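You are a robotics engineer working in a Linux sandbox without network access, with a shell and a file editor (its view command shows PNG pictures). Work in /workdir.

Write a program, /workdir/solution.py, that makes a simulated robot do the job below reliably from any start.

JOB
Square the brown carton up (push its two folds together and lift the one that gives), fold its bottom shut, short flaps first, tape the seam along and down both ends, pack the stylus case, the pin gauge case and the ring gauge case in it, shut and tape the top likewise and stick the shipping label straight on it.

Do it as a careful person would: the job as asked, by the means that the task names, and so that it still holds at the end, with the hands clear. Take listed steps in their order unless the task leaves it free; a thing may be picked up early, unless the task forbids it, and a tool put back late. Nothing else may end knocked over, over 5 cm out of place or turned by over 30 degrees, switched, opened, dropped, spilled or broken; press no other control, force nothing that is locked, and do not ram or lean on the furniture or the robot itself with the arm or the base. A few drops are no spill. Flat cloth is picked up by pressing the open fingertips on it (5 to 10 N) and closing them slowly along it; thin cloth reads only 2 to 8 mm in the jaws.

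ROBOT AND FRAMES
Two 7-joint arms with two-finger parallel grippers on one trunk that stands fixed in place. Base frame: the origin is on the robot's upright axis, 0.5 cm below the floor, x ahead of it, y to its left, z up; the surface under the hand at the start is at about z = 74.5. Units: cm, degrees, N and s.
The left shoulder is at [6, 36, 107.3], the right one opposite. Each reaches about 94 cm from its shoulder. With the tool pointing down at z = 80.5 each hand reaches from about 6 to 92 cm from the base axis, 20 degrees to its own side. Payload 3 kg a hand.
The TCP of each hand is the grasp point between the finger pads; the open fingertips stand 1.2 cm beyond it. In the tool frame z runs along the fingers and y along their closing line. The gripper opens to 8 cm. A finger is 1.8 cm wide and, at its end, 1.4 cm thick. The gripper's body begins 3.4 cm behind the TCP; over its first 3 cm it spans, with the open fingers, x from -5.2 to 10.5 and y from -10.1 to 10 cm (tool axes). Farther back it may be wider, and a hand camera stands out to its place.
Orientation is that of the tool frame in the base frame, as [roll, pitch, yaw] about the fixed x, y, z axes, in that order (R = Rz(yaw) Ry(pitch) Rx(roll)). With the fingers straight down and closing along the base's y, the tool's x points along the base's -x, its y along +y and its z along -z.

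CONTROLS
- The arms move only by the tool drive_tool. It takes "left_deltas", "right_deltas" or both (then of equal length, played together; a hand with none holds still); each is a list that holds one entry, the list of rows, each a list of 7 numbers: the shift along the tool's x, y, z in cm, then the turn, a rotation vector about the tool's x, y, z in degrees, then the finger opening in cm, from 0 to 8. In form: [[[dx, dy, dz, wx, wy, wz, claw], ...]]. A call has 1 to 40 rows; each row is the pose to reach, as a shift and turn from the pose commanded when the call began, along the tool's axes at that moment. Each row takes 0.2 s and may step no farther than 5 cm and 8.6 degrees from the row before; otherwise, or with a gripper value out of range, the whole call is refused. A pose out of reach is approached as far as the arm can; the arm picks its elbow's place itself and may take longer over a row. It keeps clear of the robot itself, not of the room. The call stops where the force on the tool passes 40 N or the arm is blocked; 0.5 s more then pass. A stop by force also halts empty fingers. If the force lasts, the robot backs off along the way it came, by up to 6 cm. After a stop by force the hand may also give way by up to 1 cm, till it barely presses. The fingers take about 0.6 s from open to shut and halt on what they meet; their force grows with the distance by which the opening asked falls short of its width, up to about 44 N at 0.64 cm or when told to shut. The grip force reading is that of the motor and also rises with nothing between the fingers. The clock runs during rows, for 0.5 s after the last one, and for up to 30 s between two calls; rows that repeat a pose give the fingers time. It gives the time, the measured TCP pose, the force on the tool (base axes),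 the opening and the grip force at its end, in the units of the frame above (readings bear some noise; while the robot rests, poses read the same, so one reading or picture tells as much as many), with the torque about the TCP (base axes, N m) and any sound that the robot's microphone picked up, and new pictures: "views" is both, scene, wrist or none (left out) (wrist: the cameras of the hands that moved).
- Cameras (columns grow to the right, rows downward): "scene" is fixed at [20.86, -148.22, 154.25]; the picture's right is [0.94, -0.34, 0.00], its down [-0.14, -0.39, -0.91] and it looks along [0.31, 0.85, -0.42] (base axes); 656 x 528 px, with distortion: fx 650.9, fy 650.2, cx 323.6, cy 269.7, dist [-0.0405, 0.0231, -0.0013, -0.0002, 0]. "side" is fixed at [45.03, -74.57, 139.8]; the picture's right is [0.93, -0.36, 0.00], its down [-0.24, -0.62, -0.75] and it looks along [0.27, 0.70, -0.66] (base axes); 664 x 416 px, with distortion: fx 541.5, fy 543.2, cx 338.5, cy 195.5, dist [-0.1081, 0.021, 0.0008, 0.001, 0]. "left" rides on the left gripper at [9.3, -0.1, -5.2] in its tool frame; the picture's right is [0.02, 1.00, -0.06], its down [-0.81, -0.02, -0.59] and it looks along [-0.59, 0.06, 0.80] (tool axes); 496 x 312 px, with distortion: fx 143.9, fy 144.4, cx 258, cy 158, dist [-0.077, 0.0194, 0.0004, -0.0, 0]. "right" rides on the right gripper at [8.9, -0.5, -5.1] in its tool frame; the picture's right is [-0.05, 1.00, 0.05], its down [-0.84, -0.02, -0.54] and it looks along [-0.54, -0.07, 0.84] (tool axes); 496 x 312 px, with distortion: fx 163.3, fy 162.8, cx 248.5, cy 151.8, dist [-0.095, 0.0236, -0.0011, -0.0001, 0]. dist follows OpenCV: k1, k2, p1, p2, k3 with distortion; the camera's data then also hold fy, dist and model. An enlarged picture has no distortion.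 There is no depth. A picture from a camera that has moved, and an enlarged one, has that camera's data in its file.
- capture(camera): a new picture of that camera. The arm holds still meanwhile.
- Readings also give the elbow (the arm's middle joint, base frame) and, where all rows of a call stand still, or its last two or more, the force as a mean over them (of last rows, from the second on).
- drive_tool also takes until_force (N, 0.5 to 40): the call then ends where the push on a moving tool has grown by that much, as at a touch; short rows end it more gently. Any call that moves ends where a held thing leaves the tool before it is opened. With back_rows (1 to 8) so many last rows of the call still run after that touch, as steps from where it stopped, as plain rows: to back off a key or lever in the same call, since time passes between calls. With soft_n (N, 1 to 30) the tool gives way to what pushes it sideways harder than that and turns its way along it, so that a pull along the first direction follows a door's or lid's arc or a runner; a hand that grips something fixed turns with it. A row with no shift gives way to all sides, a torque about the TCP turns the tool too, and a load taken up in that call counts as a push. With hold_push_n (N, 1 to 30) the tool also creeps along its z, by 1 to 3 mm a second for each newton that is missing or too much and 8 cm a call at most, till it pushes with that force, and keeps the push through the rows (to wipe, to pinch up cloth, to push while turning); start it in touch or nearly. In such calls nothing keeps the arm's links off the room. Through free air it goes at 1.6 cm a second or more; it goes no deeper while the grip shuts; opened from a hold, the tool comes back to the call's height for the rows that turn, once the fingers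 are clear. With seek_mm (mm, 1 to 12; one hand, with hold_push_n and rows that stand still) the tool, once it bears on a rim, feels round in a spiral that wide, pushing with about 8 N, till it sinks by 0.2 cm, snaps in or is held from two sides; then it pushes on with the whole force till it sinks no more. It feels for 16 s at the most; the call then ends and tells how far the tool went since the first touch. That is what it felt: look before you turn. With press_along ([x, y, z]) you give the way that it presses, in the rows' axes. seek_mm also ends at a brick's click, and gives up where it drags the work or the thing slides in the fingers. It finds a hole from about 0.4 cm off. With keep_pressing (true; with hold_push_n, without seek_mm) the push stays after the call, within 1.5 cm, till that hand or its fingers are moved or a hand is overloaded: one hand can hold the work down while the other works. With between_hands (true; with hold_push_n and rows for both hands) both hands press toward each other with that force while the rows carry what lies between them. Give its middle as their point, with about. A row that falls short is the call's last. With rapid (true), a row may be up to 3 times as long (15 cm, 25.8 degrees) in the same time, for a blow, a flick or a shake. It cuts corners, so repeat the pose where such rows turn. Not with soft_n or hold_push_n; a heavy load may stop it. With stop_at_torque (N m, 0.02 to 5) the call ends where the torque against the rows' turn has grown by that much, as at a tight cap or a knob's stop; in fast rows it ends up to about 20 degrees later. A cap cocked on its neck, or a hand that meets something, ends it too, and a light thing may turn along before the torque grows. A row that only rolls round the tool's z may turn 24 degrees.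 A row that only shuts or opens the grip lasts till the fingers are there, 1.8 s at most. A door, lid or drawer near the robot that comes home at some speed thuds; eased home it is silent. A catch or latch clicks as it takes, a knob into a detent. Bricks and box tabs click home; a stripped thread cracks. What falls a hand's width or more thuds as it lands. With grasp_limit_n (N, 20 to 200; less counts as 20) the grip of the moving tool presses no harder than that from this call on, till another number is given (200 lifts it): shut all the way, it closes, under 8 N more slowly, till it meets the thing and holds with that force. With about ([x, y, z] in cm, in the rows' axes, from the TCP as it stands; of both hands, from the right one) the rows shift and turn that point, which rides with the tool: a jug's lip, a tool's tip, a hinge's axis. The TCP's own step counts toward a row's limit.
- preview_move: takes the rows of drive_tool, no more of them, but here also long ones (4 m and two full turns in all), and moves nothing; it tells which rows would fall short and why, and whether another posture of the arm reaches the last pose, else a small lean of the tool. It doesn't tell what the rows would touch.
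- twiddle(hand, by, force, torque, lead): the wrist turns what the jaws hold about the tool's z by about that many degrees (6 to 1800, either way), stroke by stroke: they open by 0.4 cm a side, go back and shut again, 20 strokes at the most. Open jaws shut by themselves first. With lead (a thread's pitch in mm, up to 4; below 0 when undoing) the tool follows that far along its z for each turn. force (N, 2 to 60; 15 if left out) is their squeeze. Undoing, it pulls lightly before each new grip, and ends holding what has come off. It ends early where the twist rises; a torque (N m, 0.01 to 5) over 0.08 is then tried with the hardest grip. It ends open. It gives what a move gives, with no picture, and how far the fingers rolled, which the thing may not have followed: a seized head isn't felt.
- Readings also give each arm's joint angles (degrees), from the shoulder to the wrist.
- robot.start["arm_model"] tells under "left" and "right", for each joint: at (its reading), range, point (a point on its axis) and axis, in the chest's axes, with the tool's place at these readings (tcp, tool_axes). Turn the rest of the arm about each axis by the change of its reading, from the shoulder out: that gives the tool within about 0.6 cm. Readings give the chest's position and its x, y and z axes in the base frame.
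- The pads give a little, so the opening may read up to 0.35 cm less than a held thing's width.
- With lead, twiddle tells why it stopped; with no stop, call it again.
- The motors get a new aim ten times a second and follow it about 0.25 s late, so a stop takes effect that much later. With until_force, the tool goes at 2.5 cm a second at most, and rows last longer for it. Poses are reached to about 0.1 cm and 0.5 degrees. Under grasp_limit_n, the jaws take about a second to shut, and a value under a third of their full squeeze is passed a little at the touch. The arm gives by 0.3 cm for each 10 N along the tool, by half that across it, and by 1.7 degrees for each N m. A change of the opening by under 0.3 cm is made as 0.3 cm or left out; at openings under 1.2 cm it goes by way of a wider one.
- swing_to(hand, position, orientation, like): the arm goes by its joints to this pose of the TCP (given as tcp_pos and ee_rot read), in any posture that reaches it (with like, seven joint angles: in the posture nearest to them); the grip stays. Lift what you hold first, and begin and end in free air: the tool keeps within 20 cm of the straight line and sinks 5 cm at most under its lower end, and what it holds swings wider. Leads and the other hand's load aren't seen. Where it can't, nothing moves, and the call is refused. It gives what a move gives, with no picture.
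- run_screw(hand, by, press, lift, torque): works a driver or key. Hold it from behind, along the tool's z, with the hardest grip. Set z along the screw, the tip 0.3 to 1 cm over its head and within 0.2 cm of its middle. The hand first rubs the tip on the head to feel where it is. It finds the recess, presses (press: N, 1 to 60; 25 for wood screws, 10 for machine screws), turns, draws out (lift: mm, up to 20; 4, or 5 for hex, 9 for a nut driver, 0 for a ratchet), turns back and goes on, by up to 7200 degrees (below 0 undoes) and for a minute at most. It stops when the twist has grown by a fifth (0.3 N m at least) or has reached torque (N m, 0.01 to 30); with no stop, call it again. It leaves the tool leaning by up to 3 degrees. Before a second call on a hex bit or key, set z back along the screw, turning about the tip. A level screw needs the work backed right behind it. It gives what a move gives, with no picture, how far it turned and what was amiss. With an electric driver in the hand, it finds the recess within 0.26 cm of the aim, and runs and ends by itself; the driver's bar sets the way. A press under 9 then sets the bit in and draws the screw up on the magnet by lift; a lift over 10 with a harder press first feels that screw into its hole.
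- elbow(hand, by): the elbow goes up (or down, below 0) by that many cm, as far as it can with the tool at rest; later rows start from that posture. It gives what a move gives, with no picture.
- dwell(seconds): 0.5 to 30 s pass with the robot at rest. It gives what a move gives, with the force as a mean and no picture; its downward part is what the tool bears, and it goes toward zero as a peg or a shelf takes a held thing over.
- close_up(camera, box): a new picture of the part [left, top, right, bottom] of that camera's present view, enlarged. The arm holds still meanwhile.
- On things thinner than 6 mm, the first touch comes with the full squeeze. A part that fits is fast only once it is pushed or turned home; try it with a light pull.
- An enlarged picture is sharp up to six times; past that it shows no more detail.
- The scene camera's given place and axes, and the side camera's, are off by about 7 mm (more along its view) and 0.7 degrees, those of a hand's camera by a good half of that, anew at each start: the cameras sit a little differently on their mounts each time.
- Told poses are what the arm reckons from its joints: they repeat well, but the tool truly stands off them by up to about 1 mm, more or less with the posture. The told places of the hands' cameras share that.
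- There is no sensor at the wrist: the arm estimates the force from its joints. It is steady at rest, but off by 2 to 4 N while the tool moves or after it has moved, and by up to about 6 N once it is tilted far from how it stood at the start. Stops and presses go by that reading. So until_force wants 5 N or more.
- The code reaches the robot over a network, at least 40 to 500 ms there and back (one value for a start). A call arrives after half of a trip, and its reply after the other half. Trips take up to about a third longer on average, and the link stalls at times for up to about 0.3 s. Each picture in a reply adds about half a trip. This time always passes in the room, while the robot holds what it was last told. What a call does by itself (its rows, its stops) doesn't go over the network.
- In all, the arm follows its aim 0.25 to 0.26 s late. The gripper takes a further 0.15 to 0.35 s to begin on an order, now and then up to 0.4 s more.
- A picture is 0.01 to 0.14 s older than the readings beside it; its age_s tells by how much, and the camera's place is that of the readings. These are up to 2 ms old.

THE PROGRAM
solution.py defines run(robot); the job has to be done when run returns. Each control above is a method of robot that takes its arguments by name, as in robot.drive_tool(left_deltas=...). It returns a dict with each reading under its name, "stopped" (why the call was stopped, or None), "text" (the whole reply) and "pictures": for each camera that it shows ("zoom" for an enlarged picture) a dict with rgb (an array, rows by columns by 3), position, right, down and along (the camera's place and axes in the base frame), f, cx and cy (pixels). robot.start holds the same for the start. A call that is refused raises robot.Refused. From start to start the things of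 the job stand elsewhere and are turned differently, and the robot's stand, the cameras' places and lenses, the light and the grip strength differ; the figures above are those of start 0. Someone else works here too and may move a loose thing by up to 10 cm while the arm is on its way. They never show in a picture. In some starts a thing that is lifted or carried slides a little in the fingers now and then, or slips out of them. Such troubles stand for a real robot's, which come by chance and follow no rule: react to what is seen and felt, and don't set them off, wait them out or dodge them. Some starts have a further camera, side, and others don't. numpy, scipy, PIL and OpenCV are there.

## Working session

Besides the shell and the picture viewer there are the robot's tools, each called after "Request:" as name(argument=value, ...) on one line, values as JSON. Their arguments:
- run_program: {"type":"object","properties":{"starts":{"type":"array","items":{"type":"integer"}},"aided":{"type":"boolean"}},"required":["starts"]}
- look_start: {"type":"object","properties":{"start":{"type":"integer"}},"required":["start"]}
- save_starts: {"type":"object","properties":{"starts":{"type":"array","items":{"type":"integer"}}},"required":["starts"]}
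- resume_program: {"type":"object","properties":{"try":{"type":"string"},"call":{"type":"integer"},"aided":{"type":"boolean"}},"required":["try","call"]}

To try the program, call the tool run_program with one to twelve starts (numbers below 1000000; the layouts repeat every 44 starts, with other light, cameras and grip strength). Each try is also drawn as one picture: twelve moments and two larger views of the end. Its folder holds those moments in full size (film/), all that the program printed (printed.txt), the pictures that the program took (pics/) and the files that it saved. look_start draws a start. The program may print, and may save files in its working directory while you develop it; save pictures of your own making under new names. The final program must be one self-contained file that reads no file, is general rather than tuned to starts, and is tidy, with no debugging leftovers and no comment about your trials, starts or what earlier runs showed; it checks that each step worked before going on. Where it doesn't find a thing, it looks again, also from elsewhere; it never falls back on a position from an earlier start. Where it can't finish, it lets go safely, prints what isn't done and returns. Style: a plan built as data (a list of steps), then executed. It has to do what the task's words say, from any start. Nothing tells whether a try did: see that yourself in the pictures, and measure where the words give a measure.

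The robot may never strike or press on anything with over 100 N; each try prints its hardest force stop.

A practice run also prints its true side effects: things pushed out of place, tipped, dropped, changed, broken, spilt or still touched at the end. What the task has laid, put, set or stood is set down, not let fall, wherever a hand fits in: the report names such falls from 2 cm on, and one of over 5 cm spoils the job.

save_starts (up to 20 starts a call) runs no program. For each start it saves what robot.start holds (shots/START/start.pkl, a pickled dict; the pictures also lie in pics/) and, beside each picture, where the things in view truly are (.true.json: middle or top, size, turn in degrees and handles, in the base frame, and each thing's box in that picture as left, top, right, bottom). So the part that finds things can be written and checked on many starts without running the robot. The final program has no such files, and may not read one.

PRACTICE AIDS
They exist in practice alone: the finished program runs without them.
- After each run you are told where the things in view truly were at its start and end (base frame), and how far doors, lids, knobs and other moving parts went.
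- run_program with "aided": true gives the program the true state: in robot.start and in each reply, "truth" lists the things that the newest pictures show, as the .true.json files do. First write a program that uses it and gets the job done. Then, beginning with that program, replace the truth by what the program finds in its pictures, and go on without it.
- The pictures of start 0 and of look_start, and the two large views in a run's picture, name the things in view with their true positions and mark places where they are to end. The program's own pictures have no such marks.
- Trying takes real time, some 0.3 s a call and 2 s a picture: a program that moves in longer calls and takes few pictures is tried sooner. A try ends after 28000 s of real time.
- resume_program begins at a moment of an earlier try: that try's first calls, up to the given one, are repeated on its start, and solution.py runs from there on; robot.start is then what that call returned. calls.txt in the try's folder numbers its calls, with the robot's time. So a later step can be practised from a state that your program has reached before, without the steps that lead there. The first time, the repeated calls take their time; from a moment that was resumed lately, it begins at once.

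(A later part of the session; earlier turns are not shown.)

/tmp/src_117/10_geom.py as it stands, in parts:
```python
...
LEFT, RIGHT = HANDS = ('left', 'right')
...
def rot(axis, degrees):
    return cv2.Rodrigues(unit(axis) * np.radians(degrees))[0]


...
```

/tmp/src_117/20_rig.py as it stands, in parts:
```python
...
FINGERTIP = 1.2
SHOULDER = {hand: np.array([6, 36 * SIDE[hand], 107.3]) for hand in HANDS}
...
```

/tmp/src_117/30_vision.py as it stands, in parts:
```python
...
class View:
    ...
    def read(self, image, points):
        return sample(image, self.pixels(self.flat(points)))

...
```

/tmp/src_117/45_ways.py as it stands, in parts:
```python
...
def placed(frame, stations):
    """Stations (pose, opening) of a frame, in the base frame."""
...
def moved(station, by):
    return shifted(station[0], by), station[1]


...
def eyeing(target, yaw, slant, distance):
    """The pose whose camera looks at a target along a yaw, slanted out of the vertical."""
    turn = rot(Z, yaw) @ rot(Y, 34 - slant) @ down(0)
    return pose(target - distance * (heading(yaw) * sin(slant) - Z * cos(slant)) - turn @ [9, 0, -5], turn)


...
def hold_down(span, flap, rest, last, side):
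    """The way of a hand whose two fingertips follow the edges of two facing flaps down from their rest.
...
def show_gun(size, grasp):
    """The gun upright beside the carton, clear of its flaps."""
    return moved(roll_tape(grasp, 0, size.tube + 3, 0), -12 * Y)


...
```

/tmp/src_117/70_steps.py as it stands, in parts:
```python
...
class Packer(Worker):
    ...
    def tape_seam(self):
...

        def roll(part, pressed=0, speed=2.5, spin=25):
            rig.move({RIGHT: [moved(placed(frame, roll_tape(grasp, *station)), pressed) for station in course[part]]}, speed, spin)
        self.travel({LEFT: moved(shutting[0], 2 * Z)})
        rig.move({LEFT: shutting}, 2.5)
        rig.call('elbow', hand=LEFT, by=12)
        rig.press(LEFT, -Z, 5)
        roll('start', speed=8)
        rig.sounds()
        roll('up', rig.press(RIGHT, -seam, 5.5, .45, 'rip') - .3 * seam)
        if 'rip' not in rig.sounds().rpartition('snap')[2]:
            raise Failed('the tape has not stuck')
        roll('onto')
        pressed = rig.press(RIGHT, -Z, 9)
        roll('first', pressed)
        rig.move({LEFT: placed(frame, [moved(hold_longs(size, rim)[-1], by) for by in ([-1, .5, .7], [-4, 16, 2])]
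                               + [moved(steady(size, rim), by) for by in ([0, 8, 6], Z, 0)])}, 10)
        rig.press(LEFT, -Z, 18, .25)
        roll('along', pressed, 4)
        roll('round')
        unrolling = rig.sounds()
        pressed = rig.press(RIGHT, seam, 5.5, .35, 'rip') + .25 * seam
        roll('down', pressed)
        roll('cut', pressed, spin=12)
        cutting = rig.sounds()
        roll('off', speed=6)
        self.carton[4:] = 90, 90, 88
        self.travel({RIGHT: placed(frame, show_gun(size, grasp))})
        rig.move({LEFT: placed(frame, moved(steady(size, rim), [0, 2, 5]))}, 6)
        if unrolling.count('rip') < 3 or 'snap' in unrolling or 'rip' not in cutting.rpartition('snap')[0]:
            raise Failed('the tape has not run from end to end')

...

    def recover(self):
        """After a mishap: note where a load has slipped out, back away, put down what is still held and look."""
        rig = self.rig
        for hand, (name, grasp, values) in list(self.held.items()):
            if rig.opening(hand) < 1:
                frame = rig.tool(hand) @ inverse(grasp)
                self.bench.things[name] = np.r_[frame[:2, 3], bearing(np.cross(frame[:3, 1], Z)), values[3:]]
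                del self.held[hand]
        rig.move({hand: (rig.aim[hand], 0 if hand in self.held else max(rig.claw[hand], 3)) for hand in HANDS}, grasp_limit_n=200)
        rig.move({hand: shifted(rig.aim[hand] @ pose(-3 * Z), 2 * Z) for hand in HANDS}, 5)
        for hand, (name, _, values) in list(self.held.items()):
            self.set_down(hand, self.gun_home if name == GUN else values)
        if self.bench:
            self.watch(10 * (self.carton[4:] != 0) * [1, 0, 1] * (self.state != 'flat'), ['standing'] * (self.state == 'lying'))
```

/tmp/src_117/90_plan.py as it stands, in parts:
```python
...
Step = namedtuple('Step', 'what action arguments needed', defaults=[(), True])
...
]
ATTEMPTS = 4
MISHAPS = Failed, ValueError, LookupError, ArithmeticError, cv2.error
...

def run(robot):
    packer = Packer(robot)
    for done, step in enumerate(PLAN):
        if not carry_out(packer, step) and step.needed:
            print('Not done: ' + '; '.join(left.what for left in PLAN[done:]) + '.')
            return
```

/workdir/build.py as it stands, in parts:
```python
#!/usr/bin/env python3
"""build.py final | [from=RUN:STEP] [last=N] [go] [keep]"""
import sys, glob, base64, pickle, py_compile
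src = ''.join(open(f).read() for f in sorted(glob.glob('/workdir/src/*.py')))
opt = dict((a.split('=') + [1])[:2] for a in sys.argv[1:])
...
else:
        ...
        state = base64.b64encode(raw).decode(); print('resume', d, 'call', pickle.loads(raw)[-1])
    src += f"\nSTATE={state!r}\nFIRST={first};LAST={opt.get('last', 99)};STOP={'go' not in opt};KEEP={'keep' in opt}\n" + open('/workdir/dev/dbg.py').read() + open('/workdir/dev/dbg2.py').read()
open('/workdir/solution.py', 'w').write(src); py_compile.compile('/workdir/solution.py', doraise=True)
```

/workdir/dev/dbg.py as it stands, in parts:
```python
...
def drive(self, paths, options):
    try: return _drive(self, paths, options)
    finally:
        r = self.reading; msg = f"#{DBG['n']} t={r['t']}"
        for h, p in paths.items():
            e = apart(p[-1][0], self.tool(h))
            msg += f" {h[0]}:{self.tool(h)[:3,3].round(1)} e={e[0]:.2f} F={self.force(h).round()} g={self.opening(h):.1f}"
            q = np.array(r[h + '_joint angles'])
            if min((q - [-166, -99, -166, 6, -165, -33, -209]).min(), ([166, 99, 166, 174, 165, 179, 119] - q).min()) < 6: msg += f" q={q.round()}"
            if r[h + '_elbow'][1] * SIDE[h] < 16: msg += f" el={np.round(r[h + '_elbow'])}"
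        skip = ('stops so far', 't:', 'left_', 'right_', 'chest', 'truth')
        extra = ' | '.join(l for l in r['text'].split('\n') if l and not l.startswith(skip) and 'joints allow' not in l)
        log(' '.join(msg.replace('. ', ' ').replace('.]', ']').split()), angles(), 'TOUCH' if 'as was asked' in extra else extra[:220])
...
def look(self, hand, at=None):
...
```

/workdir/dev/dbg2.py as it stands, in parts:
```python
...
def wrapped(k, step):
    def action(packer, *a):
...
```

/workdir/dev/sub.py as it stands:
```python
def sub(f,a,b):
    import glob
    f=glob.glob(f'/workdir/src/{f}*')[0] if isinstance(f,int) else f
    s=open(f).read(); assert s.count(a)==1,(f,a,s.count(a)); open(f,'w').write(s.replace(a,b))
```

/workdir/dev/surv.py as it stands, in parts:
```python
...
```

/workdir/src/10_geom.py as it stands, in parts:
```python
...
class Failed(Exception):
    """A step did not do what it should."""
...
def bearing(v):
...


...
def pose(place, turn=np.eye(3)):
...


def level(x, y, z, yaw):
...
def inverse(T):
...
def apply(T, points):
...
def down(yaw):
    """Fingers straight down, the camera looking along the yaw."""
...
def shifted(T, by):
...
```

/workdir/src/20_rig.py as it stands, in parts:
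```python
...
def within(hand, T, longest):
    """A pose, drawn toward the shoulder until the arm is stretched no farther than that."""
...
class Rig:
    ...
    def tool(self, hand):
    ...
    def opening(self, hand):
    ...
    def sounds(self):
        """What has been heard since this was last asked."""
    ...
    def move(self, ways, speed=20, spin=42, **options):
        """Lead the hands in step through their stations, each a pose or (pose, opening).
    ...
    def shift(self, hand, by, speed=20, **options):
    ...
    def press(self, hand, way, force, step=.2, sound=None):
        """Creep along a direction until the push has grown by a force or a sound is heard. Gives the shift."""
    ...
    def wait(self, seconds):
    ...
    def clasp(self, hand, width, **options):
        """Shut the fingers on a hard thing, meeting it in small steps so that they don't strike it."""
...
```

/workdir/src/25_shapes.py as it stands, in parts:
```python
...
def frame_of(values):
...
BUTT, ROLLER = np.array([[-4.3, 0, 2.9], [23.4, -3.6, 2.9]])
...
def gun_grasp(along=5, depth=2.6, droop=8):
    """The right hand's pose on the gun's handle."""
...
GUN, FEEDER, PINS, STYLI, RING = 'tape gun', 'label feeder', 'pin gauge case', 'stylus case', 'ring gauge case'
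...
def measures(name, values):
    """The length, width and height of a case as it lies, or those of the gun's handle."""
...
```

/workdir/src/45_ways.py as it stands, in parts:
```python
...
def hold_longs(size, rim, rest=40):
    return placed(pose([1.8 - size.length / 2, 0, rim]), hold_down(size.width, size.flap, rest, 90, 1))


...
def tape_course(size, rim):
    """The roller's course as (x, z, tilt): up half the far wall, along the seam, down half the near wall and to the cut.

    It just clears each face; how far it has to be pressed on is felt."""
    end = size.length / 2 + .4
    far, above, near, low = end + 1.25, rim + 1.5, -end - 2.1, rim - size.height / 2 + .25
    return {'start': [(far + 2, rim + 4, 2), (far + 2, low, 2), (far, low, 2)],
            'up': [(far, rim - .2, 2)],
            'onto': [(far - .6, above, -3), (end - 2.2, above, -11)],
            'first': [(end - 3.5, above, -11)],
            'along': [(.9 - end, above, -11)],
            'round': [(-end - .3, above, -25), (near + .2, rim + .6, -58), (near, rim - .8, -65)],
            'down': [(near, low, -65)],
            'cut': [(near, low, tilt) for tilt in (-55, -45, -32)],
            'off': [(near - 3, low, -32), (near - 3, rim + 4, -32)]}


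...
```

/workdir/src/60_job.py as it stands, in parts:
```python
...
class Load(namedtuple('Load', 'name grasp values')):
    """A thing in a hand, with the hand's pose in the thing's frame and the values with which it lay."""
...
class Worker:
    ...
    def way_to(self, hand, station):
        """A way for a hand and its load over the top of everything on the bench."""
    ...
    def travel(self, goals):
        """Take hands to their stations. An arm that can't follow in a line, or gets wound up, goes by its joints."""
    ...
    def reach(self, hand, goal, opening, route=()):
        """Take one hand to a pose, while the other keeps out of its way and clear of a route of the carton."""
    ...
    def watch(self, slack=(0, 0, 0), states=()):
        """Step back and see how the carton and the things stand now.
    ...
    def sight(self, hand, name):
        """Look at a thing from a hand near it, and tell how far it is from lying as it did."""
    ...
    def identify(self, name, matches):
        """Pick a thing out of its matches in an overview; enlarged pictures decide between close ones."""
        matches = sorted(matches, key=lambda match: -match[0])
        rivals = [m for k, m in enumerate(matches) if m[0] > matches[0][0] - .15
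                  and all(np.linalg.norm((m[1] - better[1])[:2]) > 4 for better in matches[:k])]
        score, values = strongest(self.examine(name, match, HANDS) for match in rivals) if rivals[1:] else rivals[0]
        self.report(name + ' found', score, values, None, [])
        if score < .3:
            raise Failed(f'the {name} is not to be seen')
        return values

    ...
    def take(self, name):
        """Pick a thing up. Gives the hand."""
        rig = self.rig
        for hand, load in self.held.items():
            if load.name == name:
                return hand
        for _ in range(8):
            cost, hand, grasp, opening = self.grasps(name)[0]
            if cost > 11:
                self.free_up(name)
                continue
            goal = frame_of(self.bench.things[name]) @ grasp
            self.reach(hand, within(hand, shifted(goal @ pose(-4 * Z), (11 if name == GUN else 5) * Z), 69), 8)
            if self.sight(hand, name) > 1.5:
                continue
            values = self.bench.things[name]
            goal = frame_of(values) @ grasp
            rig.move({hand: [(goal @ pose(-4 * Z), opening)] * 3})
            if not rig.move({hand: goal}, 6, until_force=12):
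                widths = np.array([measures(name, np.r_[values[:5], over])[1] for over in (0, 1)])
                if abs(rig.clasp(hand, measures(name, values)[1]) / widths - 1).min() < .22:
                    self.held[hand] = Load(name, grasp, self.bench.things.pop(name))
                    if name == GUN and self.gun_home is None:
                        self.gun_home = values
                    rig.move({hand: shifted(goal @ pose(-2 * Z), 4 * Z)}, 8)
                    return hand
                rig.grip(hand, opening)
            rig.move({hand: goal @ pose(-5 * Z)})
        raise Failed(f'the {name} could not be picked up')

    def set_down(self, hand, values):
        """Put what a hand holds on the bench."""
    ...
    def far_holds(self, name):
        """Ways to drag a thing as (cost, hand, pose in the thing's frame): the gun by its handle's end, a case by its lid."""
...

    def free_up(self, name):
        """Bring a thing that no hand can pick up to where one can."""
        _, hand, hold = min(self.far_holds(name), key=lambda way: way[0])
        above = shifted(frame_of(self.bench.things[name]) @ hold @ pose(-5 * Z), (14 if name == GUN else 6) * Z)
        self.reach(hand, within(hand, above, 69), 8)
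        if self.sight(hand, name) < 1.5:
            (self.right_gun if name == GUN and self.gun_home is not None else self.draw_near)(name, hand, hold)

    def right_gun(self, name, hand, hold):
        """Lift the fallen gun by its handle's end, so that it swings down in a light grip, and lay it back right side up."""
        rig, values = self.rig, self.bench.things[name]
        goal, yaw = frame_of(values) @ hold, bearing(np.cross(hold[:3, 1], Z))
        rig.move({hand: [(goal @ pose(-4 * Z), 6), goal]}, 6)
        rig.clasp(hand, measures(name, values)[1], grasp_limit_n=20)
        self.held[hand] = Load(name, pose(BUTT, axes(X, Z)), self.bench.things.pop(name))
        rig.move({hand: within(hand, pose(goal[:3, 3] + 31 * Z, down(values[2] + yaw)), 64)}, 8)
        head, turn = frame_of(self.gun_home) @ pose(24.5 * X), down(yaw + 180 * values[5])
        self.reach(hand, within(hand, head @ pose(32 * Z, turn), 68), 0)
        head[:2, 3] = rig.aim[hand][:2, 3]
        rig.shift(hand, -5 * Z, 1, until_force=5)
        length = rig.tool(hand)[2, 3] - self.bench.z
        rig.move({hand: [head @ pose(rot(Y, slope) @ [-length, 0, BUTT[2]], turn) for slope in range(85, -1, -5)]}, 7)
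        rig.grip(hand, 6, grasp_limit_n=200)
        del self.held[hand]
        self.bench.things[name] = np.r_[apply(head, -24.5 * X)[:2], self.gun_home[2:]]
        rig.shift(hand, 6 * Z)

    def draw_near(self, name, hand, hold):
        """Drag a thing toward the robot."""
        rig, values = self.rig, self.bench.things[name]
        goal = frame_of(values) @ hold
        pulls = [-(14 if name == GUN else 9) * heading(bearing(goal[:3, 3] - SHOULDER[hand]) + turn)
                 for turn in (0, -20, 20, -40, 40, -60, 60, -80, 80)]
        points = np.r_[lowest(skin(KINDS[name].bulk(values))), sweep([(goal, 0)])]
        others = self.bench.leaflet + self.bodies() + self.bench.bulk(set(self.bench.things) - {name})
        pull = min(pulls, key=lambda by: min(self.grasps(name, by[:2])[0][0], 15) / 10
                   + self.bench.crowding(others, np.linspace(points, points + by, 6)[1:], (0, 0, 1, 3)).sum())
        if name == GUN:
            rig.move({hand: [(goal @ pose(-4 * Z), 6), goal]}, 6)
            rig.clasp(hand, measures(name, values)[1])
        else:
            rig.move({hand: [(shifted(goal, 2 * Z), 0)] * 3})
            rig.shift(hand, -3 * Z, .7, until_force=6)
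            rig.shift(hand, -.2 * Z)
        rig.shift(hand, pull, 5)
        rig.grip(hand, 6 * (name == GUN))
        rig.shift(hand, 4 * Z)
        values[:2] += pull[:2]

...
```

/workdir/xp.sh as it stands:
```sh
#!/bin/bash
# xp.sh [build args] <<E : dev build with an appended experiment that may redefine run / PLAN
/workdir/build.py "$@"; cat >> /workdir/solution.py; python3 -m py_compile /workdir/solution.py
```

```bash
cd /workdir && python3 - <<'E'
exec(open('dev/sub.py').read())
sub(60,"matches[0][0] - .15","matches[0][0] - .25")
sub(60,"rig.move({hand: [(goal @ pose(-4 * Z), opening)] * 3})","rig.move({hand: [(goal @ pose(-4 * Z), opening)] * 3}, 8)")
sub(60,"rig.move({hand: [(shifted(goal, 2 * Z), 0)] * 3})","rig.move({hand: [(shifted(goal, 2 * Z), 0)] * 3}, 7)")
s=open('src/60_job.py').read()
a=s.index("    def free_up(self, name):"); b=s.index("    def draw_near(")
s=s[:a]+'''    def free_up(self, name):
        """Bring a thing that no hand can pick up to where one can."""
        _, hand, hold = min(self.far_holds(name), key=lambda way: way[0])
        frame, fallen = frame_of(self.bench.things[name]), name == GUN and self.gun_home is not None
        above = shifted(frame @ hold @ pose(-5 * Z), (14 if name == GUN else 6) * Z)
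        if fallen:
            above = eyeing(apply(frame, 5 * X), bearing(frame[:3, 3] - SHOULDER[hand]), 15, 30)
        self.reach(hand, within(hand, above, 69), 8)
        if self.sight(hand, name) < 1.5:
            (self.right_gun if fallen else self.draw_near)(name, hand, hold)

    def right_gun(self, name, hand, hold):
        """Lift the fallen gun by its handle's end, so that it swings down in a light grip, and lay it back right side up."""
        rig, values = self.rig, self.bench.things[name]
        goal, yaw = frame_of(values) @ hold, bearing(np.cross(hold[:3, 1], Z))
        self.reach(hand, goal @ pose(-4 * Z), 6)
        rig.move({hand: goal}, 6)
        if rig.clasp(hand, measures(name, values)[1], grasp_limit_n=20) < 1:
            raise Failed(f'the {name} is not between the fingers')
        hanging = pose(BUTT, rot(Y, -90) @ down(yaw + 180 * values[5]))
        self.held[hand] = Load(name, hanging, self.bench.things.pop(name))
        rig.move({hand: within(hand, pose(goal[:3, 3] + 31 * Z, down(values[2] + yaw)), 64)}, 8)
        self.set_down(hand, self.gun_home)

    def lay_over(self, hand, values):
        """Stand the hanging gun on its head and lower its handle, in a grip hard enough to keep it from rolling.

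        Gives the values with which it comes to lie."""
        rig, turn = self.rig, rot(Y, 90) @ self.held[hand].grasp[:3, :3]
        head = frame_of(values) @ pose(24.5 * X)
        self.reach(hand, within(hand, head @ pose(32 * Z, turn), 68), 0)
        head[:2, 3] = rig.aim[hand][:2, 3]
        rig.shift(hand, -5 * Z, 1, until_force=5, grasp_limit_n=200)
        length = rig.tool(hand)[2, 3] - self.bench.z
        rig.move({hand: [head @ pose(rot(Y, slope) @ [-length, 0, BUTT[2]], turn) for slope in range(85, -1, -5)]}, 7)
        return np.r_[apply(head, -24.5 * X)[:2], values[2:]]

'''+s[b:]
open('src/60_job.py','w').write(s)
sub(60,'''        goal = frame_of(values) @ grasp
        self.reach(hand, shifted(goal, 3 * Z), 0)
        rig.move({hand: shifted(goal, -.15 * Z)}, 2.5, until_force=8)
''','''        if grasp[0, 2] > .9:
            values = self.lay_over(hand, values)
        else:
            self.reach(hand, shifted(frame_of(values) @ grasp, 3 * Z), 0)
            rig.shift(hand, -3.15 * Z, 2.5, until_force=8)
''')
# tape
sub(45,"""            'onto': [(far - .6, above, -3), (end - 2.2, above, -11)],
            'first': [(end - 3.5, above, -11)],
""","""            'onto': [(far - .6, above, -3), (end - 2.6, above, -11)],
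""")
sub(45,"rim - size.height / 2 + .25","rim - size.height / 2 + .5")
sub(45,"'up': [(far, rim - .2, 2)]","'up': [(far, low, 2), (far, rim - .2, 2)]")
sub(45,"'down': [(near, low, -65)]","'down': [(near, rim - .8, -65), (near, low, -65)]")
sub(45,"""    return placed(pose([1.8 - size.length / 2, 0, rim]), hold_down(size.width, size.flap, rest, 90, 1))""",
'''    """The hand leans away from the carton's middle, to leave room for the arm with the gun."""
    lean = pose(FINGERTIP * Z, rot(Y, -6)) @ pose(-FINGERTIP * Z)
    way = placed(pose([1.8 - size.length / 2, 0, rim]), hold_down(size.width, size.flap, rest, 90, 1))
    return [(T @ lean, opening) for T, opening in way]''')
sub(70,"""        rig.sounds()
        roll('up', rig.press(RIGHT, -seam, 5.5, .45, 'rip') - .3 * seam)
        if 'rip' not in rig.sounds().rpartition('snap')[2]:
            raise Failed('the tape has not stuck')
        roll('onto')
        pressed = rig.press(RIGHT, -Z, 9)
        roll('first', pressed)
""","""        roll_end('up', -seam)
        roll('onto')
        pressed = rig.press(RIGHT, -Z, 9)
        if 'snap' in rig.sounds():
            raise Failed('the tape has parted at the far end')
""")
sub(70,"""        pressed = rig.press(RIGHT, seam, 5.5, .35, 'rip') + .25 * seam
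        roll('down', pressed)
        roll('cut', pressed, spin=12)
        cutting = rig.sounds()
""","""        pressed, heard = roll_end('down', seam)
        roll('cut', pressed, spin=12)
""")
sub(70,"or 'snap' in unrolling or 'rip' not in cutting.rpartition('snap')[0]:","or 'snap' in unrolling or 'snap' not in heard + rig.sounds():")
sub(70,"""speed, spin)
        self.travel({LEFT: moved(shutting[0], 2 * Z)})""",'''speed, spin)

        def roll_end(part, inward):
            """Roll over an end wall, harder each time until the tape is heard to run."""
            pressed = rig.press(RIGHT, inward, 5.5, .4, 'rip')
            for more in (.5, 1, 1.4):
                rig.sounds()
                roll(part, pressed + more * inward)
                heard = rig.sounds()
                if 'rip' in heard:
                    return pressed + more * inward, heard
            raise Failed('the tape does not stick')
        self.travel({LEFT: moved(shutting[0], 2 * Z)})''')
s=open('src/70_steps.py').read()
a=s.index("    def recover(self):")
s=s[:a]+'''    def recover(self):
        """After a mishap: note where a load has slipped out, back away, put down what is still held and look."""
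        rig = self.rig
        rig.wait(1)
        for hand, (name, grasp, values) in list(self.held.items()):
            if rig.opening(hand) < 1:
                frame = rig.tool(hand) @ inverse(grasp)
                self.bench.things[name] = np.r_[frame[:2, 3], bearing(np.cross(frame[:3, 1], Z)), values[3:]]
                del self.held[hand]
        with suppress(Failed):
            rig.move({hand: (rig.aim[hand], 0 if hand in self.held else max(rig.claw[hand], 3)) for hand in HANDS}, grasp_limit_n=200)
        with suppress(OutOfReach):
            rig.move({hand: shifted(rig.aim[hand] @ pose(-3 * Z * (hand not in self.held)), 2 * Z) for hand in HANDS}, 5)
        for hand, (name, _, values) in list(self.held.items()):
            self.set_down(hand, self.gun_home if name == GUN else values)
        if self.bench:
            self.watch(10 * (self.carton[4:] != 0) * [1, 0, 1] * (self.state != 'flat'), ['standing'] * (self.state == 'lying'))
'''
open('src/70_steps.py','w').write(s)
s=open('src/90_plan.py').read()
a=s.index("ATTEMPTS = 4"); b=s.index("def run(robot):")
s=s[:a]+'''ATTEMPTS = 6
MISHAPS = Failed, ValueError, LookupError, ArithmeticError, cv2.error


def attempt(what, action, *arguments):
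    """Do something, and tell whether it worked."""
    try:
        action(*arguments)
    except MISHAPS as failure:
        print(f'Could not {what}: {failure}.')
        return False
    return True


def carry_out(packer, step):
    """Try a step until it works, stepping back after each failure, and tell whether it did."""
    for _ in range(ATTEMPTS):
        if attempt(step.what, step.action, packer, *step.arguments):
            return True
        if not any(attempt('step back', packer.recover) for _ in range(3)):
            break
    return False


'''+s[b:]
open('src/90_plan.py','w').write(s)
sub('dev/dbg.py',"< 6: msg","< 6 or abs(q[0]) > 125: msg")
E
./build.py go && echo ok
```

```text
ok
```

```bash
cd /workdir && python3 - <<'E'
exec(open('dev/sub.py').read())
sub(60,'''            self.reach(hand, shifted(frame_of(values) @ grasp, 3 * Z), 0)
            rig.shift(hand, -3.15 * Z, 2.5, until_force=8)
''','''            goal = frame_of(values) @ grasp
            self.reach(hand, shifted(goal, 3 * Z), 0)
            rig.move({hand: shifted(goal, -.15 * Z)}, 2.5, until_force=8)
''')
E
cat > dev/x_gun.py <<'E'
def dropper(kind):
    done = []
    def fn(p):
        rig = p.rig
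        p.take(GUN)
        if not done:
            done.append(1)
            if kind >= 1: rig.shift(RIGHT, 6 * (Z - X), 10)
            if kind >= 2:
                way = p.way_to(RIGHT, placed(level(60, -9, p.bench.z, 10), show_gun(p.size, gun_grasp())))
                rig.move({RIGHT: way[:kind]}, 14, 30)
            try: rig.move({RIGHT: [(shifted(rig.aim[RIGHT], 3 * (Z - X)), 4)] * 2 + [(shifted(rig.aim[RIGHT], 3 * (Z - X)), 0)] * 3}, 6)
            except Failed: pass
            raise Failed('dropped on purpose')
        p.set_down(RIGHT, p.gun_home)
    return fn
PLAN = PLAN[:2] + [wrapped(30 + k, Step(f'drop {kind}', dropper(kind))) for k, kind in enumerate((1, 1, 2, 3))]
E
./xp.sh go < dev/x_gun.py
```

```text
(no output)
```

Request:
run_program(starts=[9,13,14,15], aided=true)

```text
start 9: the program ran to its end; ended at 971 s after 890 calls; force stops 0; side effects: parcel gun on the floor; picture: runs/118_start9/film.png
truly, at the start (base frame, cm): brown carton middle [70.6, -15.0, 73.7], turned -104.0 degrees; stylus case middle [81.6, 4.7, 74.8], turned 2.0 degrees; brown carton inside top [66.2, -13.9, 81.4], turned -104.0 degrees; pin gauge case middle [68.9, 0.8, 75.0], turned -4.0 degrees; ring gauge case middle [67.9, 16.6, 75.1], turned -130.0 degrees; shipping label middle [83.6, 21.0, 81.1], turned -98.0 degrees; brown carton back bottom flap middle [58.4, -27.4, 74.7], turned to 0.0 degrees (shut 90.0, open 0.0); brown carton back wall middle [67.1, -29.5, 74.7], turned to 178.0 degrees (shut 90.0, open 0.0); brown carton right bottom flap middle [58.1, -30.4, 74.0], turned to -0.0 degrees (shut 90.0, open 0.0); brown carton right wall middle [66.4, -32.5, 74.0], turned to 2.0 degrees (shut 90.0, open 0.0); brown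 carton front bottom flap middle [62.0, -12.9, 73.7], turned to 0.0 degrees (shut 90.0, open 0.0); brown carton left bottom flap middle [63.1, -10.0, 74.4], turned to 0.0 degrees (shut 90.0, open 0.0); brown carton back top flap middle [75.8, -31.7, 74.7], turned to 0.0 degrees (shut 90.0, open 0.0); yellow lead plug middle [60.0, 48.2, 74.3], turned -157.0 degrees; brown carton left wall middle [71.4, -12.1, 74.4], turned to 2.0 degrees (shut 90.0, open 0.0); label feeder middle [86.2, 20.6, 77.3], turned -98.0 degrees
truly, at the end (base frame, cm): brown carton middle [69.1, -12.5, 73.7], turned -103.0 degrees; stylus case middle [80.4, 9.6, 74.8], turned 5.0 degrees; brown carton inside top [64.7, -11.5, 81.4], turned -103.0 degrees; pin gauge case middle [67.0, 11.4, 75.0], turned -3.0 degrees; ring gauge case middle [67.8, 17.3, 75.1], turned -131.0 degrees; shipping label middle [83.6, 21.0, 81.1], turned -98.0 degrees; brown carton left bottom flap middle [61.5, -7.7, 74.4], turned to 0.2 degrees (shut 90.0, open 0.0); brown carton right bottom flap middle [56.7, -28.1, 74.0], turned to -0.0 degrees (shut 90.0, open 0.0)
truly, parts that move: brown carton back bottom flap turns from 90 (shut) to 0 (open) degrees: 0 at the start, -0.4 to 0.2 on the way, 0.2 at the end; brown carton back wall turns from 90 (shut) to 0 (open) degrees: 178 at the start, 178 to 178 on the way, 178 at the end; brown carton right bottom flap turns from 90 (shut) to 0 (open) degrees: -0 at the start, -0 to 0.3 on the way, -0 at the end; brown carton right wall turns from 90 (shut) to 0 (open) degrees: 2 at the start, 2 to 2 on the way, 2 at the end; brown carton front bottom flap turns from 90 (shut) to 0 (open) degrees: 0 at the start, 0 to 0.4 on the way, 0.1 at the end; brown carton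 left bottom flap turns from 90 (shut) to 0 (open) degrees: 0 at the start, -0.8 to 0.2 on the way, 0.2 at the end; brown carton back top flap turns from 90 (shut) to 0 (open) degrees: 0 at the start, 0 to 0.4 on the way, 0.2 at the end; brown carton left wall turns from 90 (shut) to 0 (open) degrees: 2 at the start, 2 to 2 on the way, 2 at the end
Could not drop 1: dropped on purpose.
Could not drop 1: dropped on purpose.
Could not drop 2: dropped on purpose.
Could not drop 3: dropped on purpose.
Could not drop 3: the tape gun could not be picked up.
Could not drop 3: the tape gun could not be picked up.
Could not drop 3: the tape gun is not to be seen.
Could not drop 3: the tape gun could not be picked up.
Could not drop 3: the tape gun could not be picked up.
Not done: drop 3.

start 13: the program ran to its end; ended at 329 s after 226 calls; force stops 0; side effects: none; picture: runs/118_start13/film.png
truly, at the start (base frame, cm): stylus case middle [46.8, 17.2, 74.7], turned 68.0 degrees; brown carton inside top [66.8, -7.2, 81.3], turned -105.0 degrees; pin gauge case middle [63.1, 11.6, 74.9], turned -57.0 degrees; ring gauge case middle [77.5, 11.3, 75.0], turned 23.0 degrees; shipping label middle [80.0, 23.4, 80.9], turned -92.0 degrees; brown carton back bottom flap middle [58.7, -20.5, 74.5], turned to 0.0 degrees (shut 90.0, open 0.0); brown carton right bottom flap middle [58.8, -21.9, 73.9], turned to -0.0 degrees (shut 90.0, open 0.0); brown carton back wall middle [67.5, -22.9, 74.5], turned to 178.0 degrees (shut 90.0, open 0.0); brown carton right wall middle [67.2, -24.1, 73.9], turned to 2.0 degrees (shut 90.0, open 0.0); brown carton front bottom flap middle [62.5, -6.1, 73.6], turned to 0.0 degrees (shut 90.0, open 0.0); brown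 carton left bottom flap middle [63.2, -5.0, 74.2], turned to 0.0 degrees (shut 90.0, open 0.0); brown carton back top flap middle [76.3, -25.2, 74.5], turned to 0.0 degrees (shut 90.0, open 0.0); brown carton right top flap middle [75.6, -26.3, 73.9], turned to -0.0 degrees (shut 90.0, open 0.0); brown carton left wall middle [71.6, -7.2, 74.2], turned to 2.0 degrees (shut 90.0, open 0.0); label feeder middle [82.6, 23.3, 77.2], turned -92.0 degrees; red tape gun middle [69.3, -43.4, 76.3], turned -14.0 degrees
truly, at the end (base frame, cm): stylus case middle [46.8, 17.2, 74.7], turned 68.0 degrees; brown carton inside top [66.9, -7.6, 81.6], turned -105.0 degrees; pin gauge case middle [63.1, 11.6, 74.9], turned -57.0 degrees; ring gauge case middle [77.5, 11.3, 75.0], turned 23.0 degrees; shipping label middle [80.0, 23.4, 80.9], turned -92.0 degrees; red tape gun middle [67.1, -17.6, 79.5], turned -67.0 degrees; brown carton left bottom flap middle [63.4, -5.1, 74.6], turned to 0.5 degrees (shut 90.0, open 0.0)
truly, parts that move: brown carton back bottom flap turns from 90 (shut) to 0 (open) degrees: 0 at the start, -1.2 to 0.2 on the way, -1.2 at the end; brown carton right bottom flap turns from 90 (shut) to 0 (open) degrees: -0 at the start, -0 to 0.8 on the way, 0.8 at the end; brown carton back wall turns from 90 (shut) to 0 (open) degrees: 178 at the start, 178 to 178 on the way, 178 at the end; brown carton right wall turns from 90 (shut) to 0 (open) degrees: 2 at the start, 2 to 2 on the way, 2 at the end; brown carton front bottom flap turns from 90 (shut) to 0 (open) degrees: 0 at the start, -0.1 to 0 on the way, -0.1 at the end; brown carton left bottom flap turns from 90 (shut) to 0 (open) degrees: 0 at the start, 0 to 0.5 on the way, 0.5 at the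 end; brown carton back top flap turns from 90 (shut) to 0 (open) degrees: 0 at the start, 0 to 0 on the way, -0 at the end; brown carton right top flap turns from 90 (shut) to 0 (open) degrees: -0 at the start, -0 to 0.2 on the way, 0.2 at the end
Could not drop 1: dropped on purpose.
Could not drop 1: dropped on purpose.
Could not drop 2: dropped on purpose.
Could not drop 3: dropped on purpose.
Could not drop 3: a pose is out of reach.
Could not drop 3: a pose is out of reach.
Could not drop 3: a pose is out of reach.
Could not drop 3: a pose is out of reach.
Could not drop 3: a pose is out of reach.
Not done: drop 3.

start 14: the program ran to its end; ended at 271 s after 177 calls; force stops 0; side effects: none; picture: runs/118_start14/film.png
truly, at the start (base frame, cm): stylus case middle [64.7, 15.6, 75.8], turned 17.0 degrees; brown carton inside top [67.4, 2.2, 82.6], turned -80.0 degrees; pin gauge case middle [60.5, 29.4, 76.0], turned -37.0 degrees; ring gauge case middle [44.8, 21.2, 76.1], turned -127.0 degrees; shipping label middle [76.5, 26.0, 82.1], turned -77.0 degrees; brown carton back bottom flap middle [65.6, -13.7, 75.7], turned to 0.0 degrees (shut 90.0, open 0.0); brown carton back wall middle [74.1, -12.3, 75.7], turned to 178.0 degrees (shut 90.0, open 0.0); brown carton right bottom flap middle [66.2, -14.6, 75.1], turned to -0.0 degrees (shut 90.0, open 0.0); brown carton right wall middle [74.2, -13.2, 75.1], turned to 2.0 degrees (shut 90.0, open 0.0); brown carton back top flap middle [82.5, -10.8, 75.7], turned to 0.0 degrees (shut 90.0, open 0.0); brown carton right top flap middle [82.3, -11.7, 75.1], turned to -0.0 degrees (shut 90.0, open 0.0); brown carton left bottom flap middle [63.2, 2.4, 75.4], turned to 0.0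 degrees (shut 90.0, open 0.0); brown carton front bottom flap middle [63.0, 1.4, 74.8], turned to 0.0 degrees (shut 90.0, open 0.0); brown carton left wall middle [71.2, 3.8, 75.4], turned to 2.0 degrees (shut 90.0, open 0.0); brown carton left top flap middle [79.3, 5.2, 75.4], turned to 0.0 degrees (shut 90.0, open 0.0); brown carton front top flap middle [79.8, 4.4, 74.8], turned to 0.0 degrees (shut 90.0, open 0.0)
truly, at the end (base frame, cm): brown carton middle [71.9, 4.2, 74.8], turned -82.0 degrees; stylus case middle [64.7, 15.6, 75.8], turned 17.0 degrees; brown carton inside top [67.8, 3.7, 82.6], turned -82.0 degrees; pin gauge case middle [60.5, 29.4, 76.0], turned -37.0 degrees; ring gauge case middle [44.8, 21.2, 76.1], turned -127.0 degrees; shipping label middle [76.5, 26.0, 82.1], turned -77.0 degrees; red tape gun middle [78.6, -34.2, 77.5], turned 33.0 degrees; brown carton right wall middle [74.1, -11.9, 75.1], turned to 2.0 degrees (shut 90.0, open 0.0); brown carton right bottom flap middle [66.0, -13.0, 75.1], turned to -0.0 degrees (shut 90.0, open 0.0); brown carton back wall middle [74.0, -11.0, 75.7], turned to 178.0 degrees (shut 90.0, open 0.0); brown carton back bottom flap middle [65.5, -12.2, 75.7], turned to 0.4 degrees (shut 90.0, open 0.0); brown carton right top flap middle [82.2, -10.8, 75.1], turned to 0.0 degrees (shut 90.0, open 0.0); brown carton back top flap middle [82.4, -9.8, 75.7], turned to 0.4 degrees (shut 90.0, open 0.0); brown carton front bottom flap middle [63.4, 3.1, 74.8], turned to 0.2 degrees (shut 90.0, open 0.0); label feeder middle [79.1, 26.5, 78.4], turned -77.0 degrees; brown carton left wall middle [71.7, 5.2, 75.4], turned to 2.0 degrees (shut 90.0, open 0.0)
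truly, parts that move: brown carton back bottom flap turns from 90 (shut) to 0 (open) degrees: 0 at the start, 0 to 0.4 on the way, 0.4 at the end; brown carton back wall turns from 90 (shut) to 0 (open) degrees: 178 at the start, 178 to 178 on the way, 178 at the end; brown carton right bottom flap turns from 90 (shut) to 0 (open) degrees: -0 at the start, -0 to -0 on the way, -0 at the end; brown carton right wall turns from 90 (shut) to 0 (open) degrees: 2 at the start, 2 to 2 on the way, 2 at the end; brown carton back top flap turns from 90 (shut) to 0 (open) degrees: 0 at the start, 0 to 0.4 on the way, 0.4 at the end; brown carton right top flap turns from 90 (shut) to 0 (open) degrees: -0 at the start, -0 to -0 on the way, 0 at the end; brown carton left bottom flap turns from 90 (shut) to 0 (open) degrees: 0 at the start, 0 to 0.2 on the way, 0.2 at the end; brown carton front bottom flap turns from 90 (shut) to 0 (open) degrees: 0 at the start, 0 to 0.2 on the way, 0.2 at the end
Could not drop 1: dropped on purpose.
Could not drop 1: dropped on purpose.
Could not drop 2: dropped on purpose.
Could not drop 3: dropped on purpose.

start 15: the program ran to its end; ended at 824 s after 522 calls; force stops 0; side effects: none; picture: runs/118_start15/film.png
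truly, at the start (base frame, cm): brown carton middle [64.9, -17.4, 74.0], turned -133.0 degrees; stylus case middle [50.5, -2.0, 75.1], turned -35.0 degrees; brown carton inside top [62.0, -14.7, 80.6], turned -133.0 degrees; pin gauge case middle [67.5, 15.6, 75.3], turned 57.0 degrees; ring gauge case middle [66.6, 6.3, 75.4], turned -123.0 degrees; shipping label middle [86.3, 14.2, 81.4], turned -117.0 degrees; brown carton back bottom flap middle [50.5, -21.2, 74.9], turned to 0.0 degrees (shut 90.0, open 0.0); brown carton back wall middle [56.1, -26.6, 74.9], turned to 178.0 degrees (shut 90.0, open 0.0); brown carton right bottom flap middle [48.7, -23.7, 74.3], turned to -0.0 degrees (shut 90.0, open 0.0); brown carton right wall middle [54.1, -28.8, 74.3], turned to 2.0 degrees (shut 90.0, open 0.0); brown carton front bottom flap middle [59.2, -12.0, 74.0], turned to 0.0 degrees (shut 90.0, open 0.0); brown carton back top flap middle [61.8, -32.0, 74.9], turned to 0.0 degrees (shut 90.0, open 0.0); label feeder middle [88.7, 13.1, 77.6], turned -117.0 degrees; brown carton left bottom flap middle [61.5, -10.1, 74.7], turned to 0.0 degrees (shut 90.0, open 0.0); brown carton right top flap middle [59.5, -33.9, 74.3], turned to -0.0 degrees (shut 90.0, open 0.0); brown carton left wall middle [66.9, -15.2, 74.7], turned to 2.0 degrees (shut 90.0, open 0.0)
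truly, at the end (base frame, cm): stylus case middle [50.5, -2.0, 75.1], turned -35.0 degrees; brown carton inside top [61.8, -14.5, 80.6], turned -134.0 degrees; pin gauge case middle [67.5, 15.6, 75.3], turned 57.0 degrees; ring gauge case middle [66.6, 6.3, 75.4], turned -123.0 degrees; shipping label middle [86.3, 14.2, 81.4], turned -117.0 degrees; red tape gun middle [64.1, -49.3, 78.4], turned -35.0 degrees
truly, parts that move: brown carton back bottom flap turns from 90 (shut) to 0 (open) degrees: 0 at the start, 0 to 0 on the way, -0 at the end; brown carton back wall turns from 90 (shut) to 0 (open) degrees: 178 at the start, 178 to 178 on the way, 178 at the end; brown carton right bottom flap turns from 90 (shut) to 0 (open) degrees: -0 at the start, -0 to 0.3 on the way, 0.3 at the end; brown carton right wall turns from 90 (shut) to 0 (open) degrees: 2 at the start, 2 to 2 on the way, 2 at the end; brown carton front bottom flap turns from 90 (shut) to 0 (open) degrees: 0 at the start, 0 to 0 on the way, 0 at the end; brown carton back top flap turns from 90 (shut) to 0 (open) degrees: 0 at the start, 0 to 0.5 on the way, 0.5 at the end; brown carton left bottom flap turns from 90 (shut) to 0 (open) degrees: 0 at the start, 0 to 0 on the way, 0 at the end; brown carton right top flap turns from 90 (shut) to 0 (open) degrees: -0 at the start, -0 to -0 on the way, -0 at the end
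Could not drop 1: dropped on purpose.
Could not drop 1: dropped on purpose.
Could not drop 2: dropped on purpose.
Could not drop 2: the tape gun could not be picked up.
Could not drop 2: the tape gun could not be picked up.
Could not drop 2: the tape gun could not be picked up.
Could not drop 2: the tape gun could not be picked up.
Could not drop 2: the tape gun could not be picked up.
Not done: drop 2; drop 3.
```

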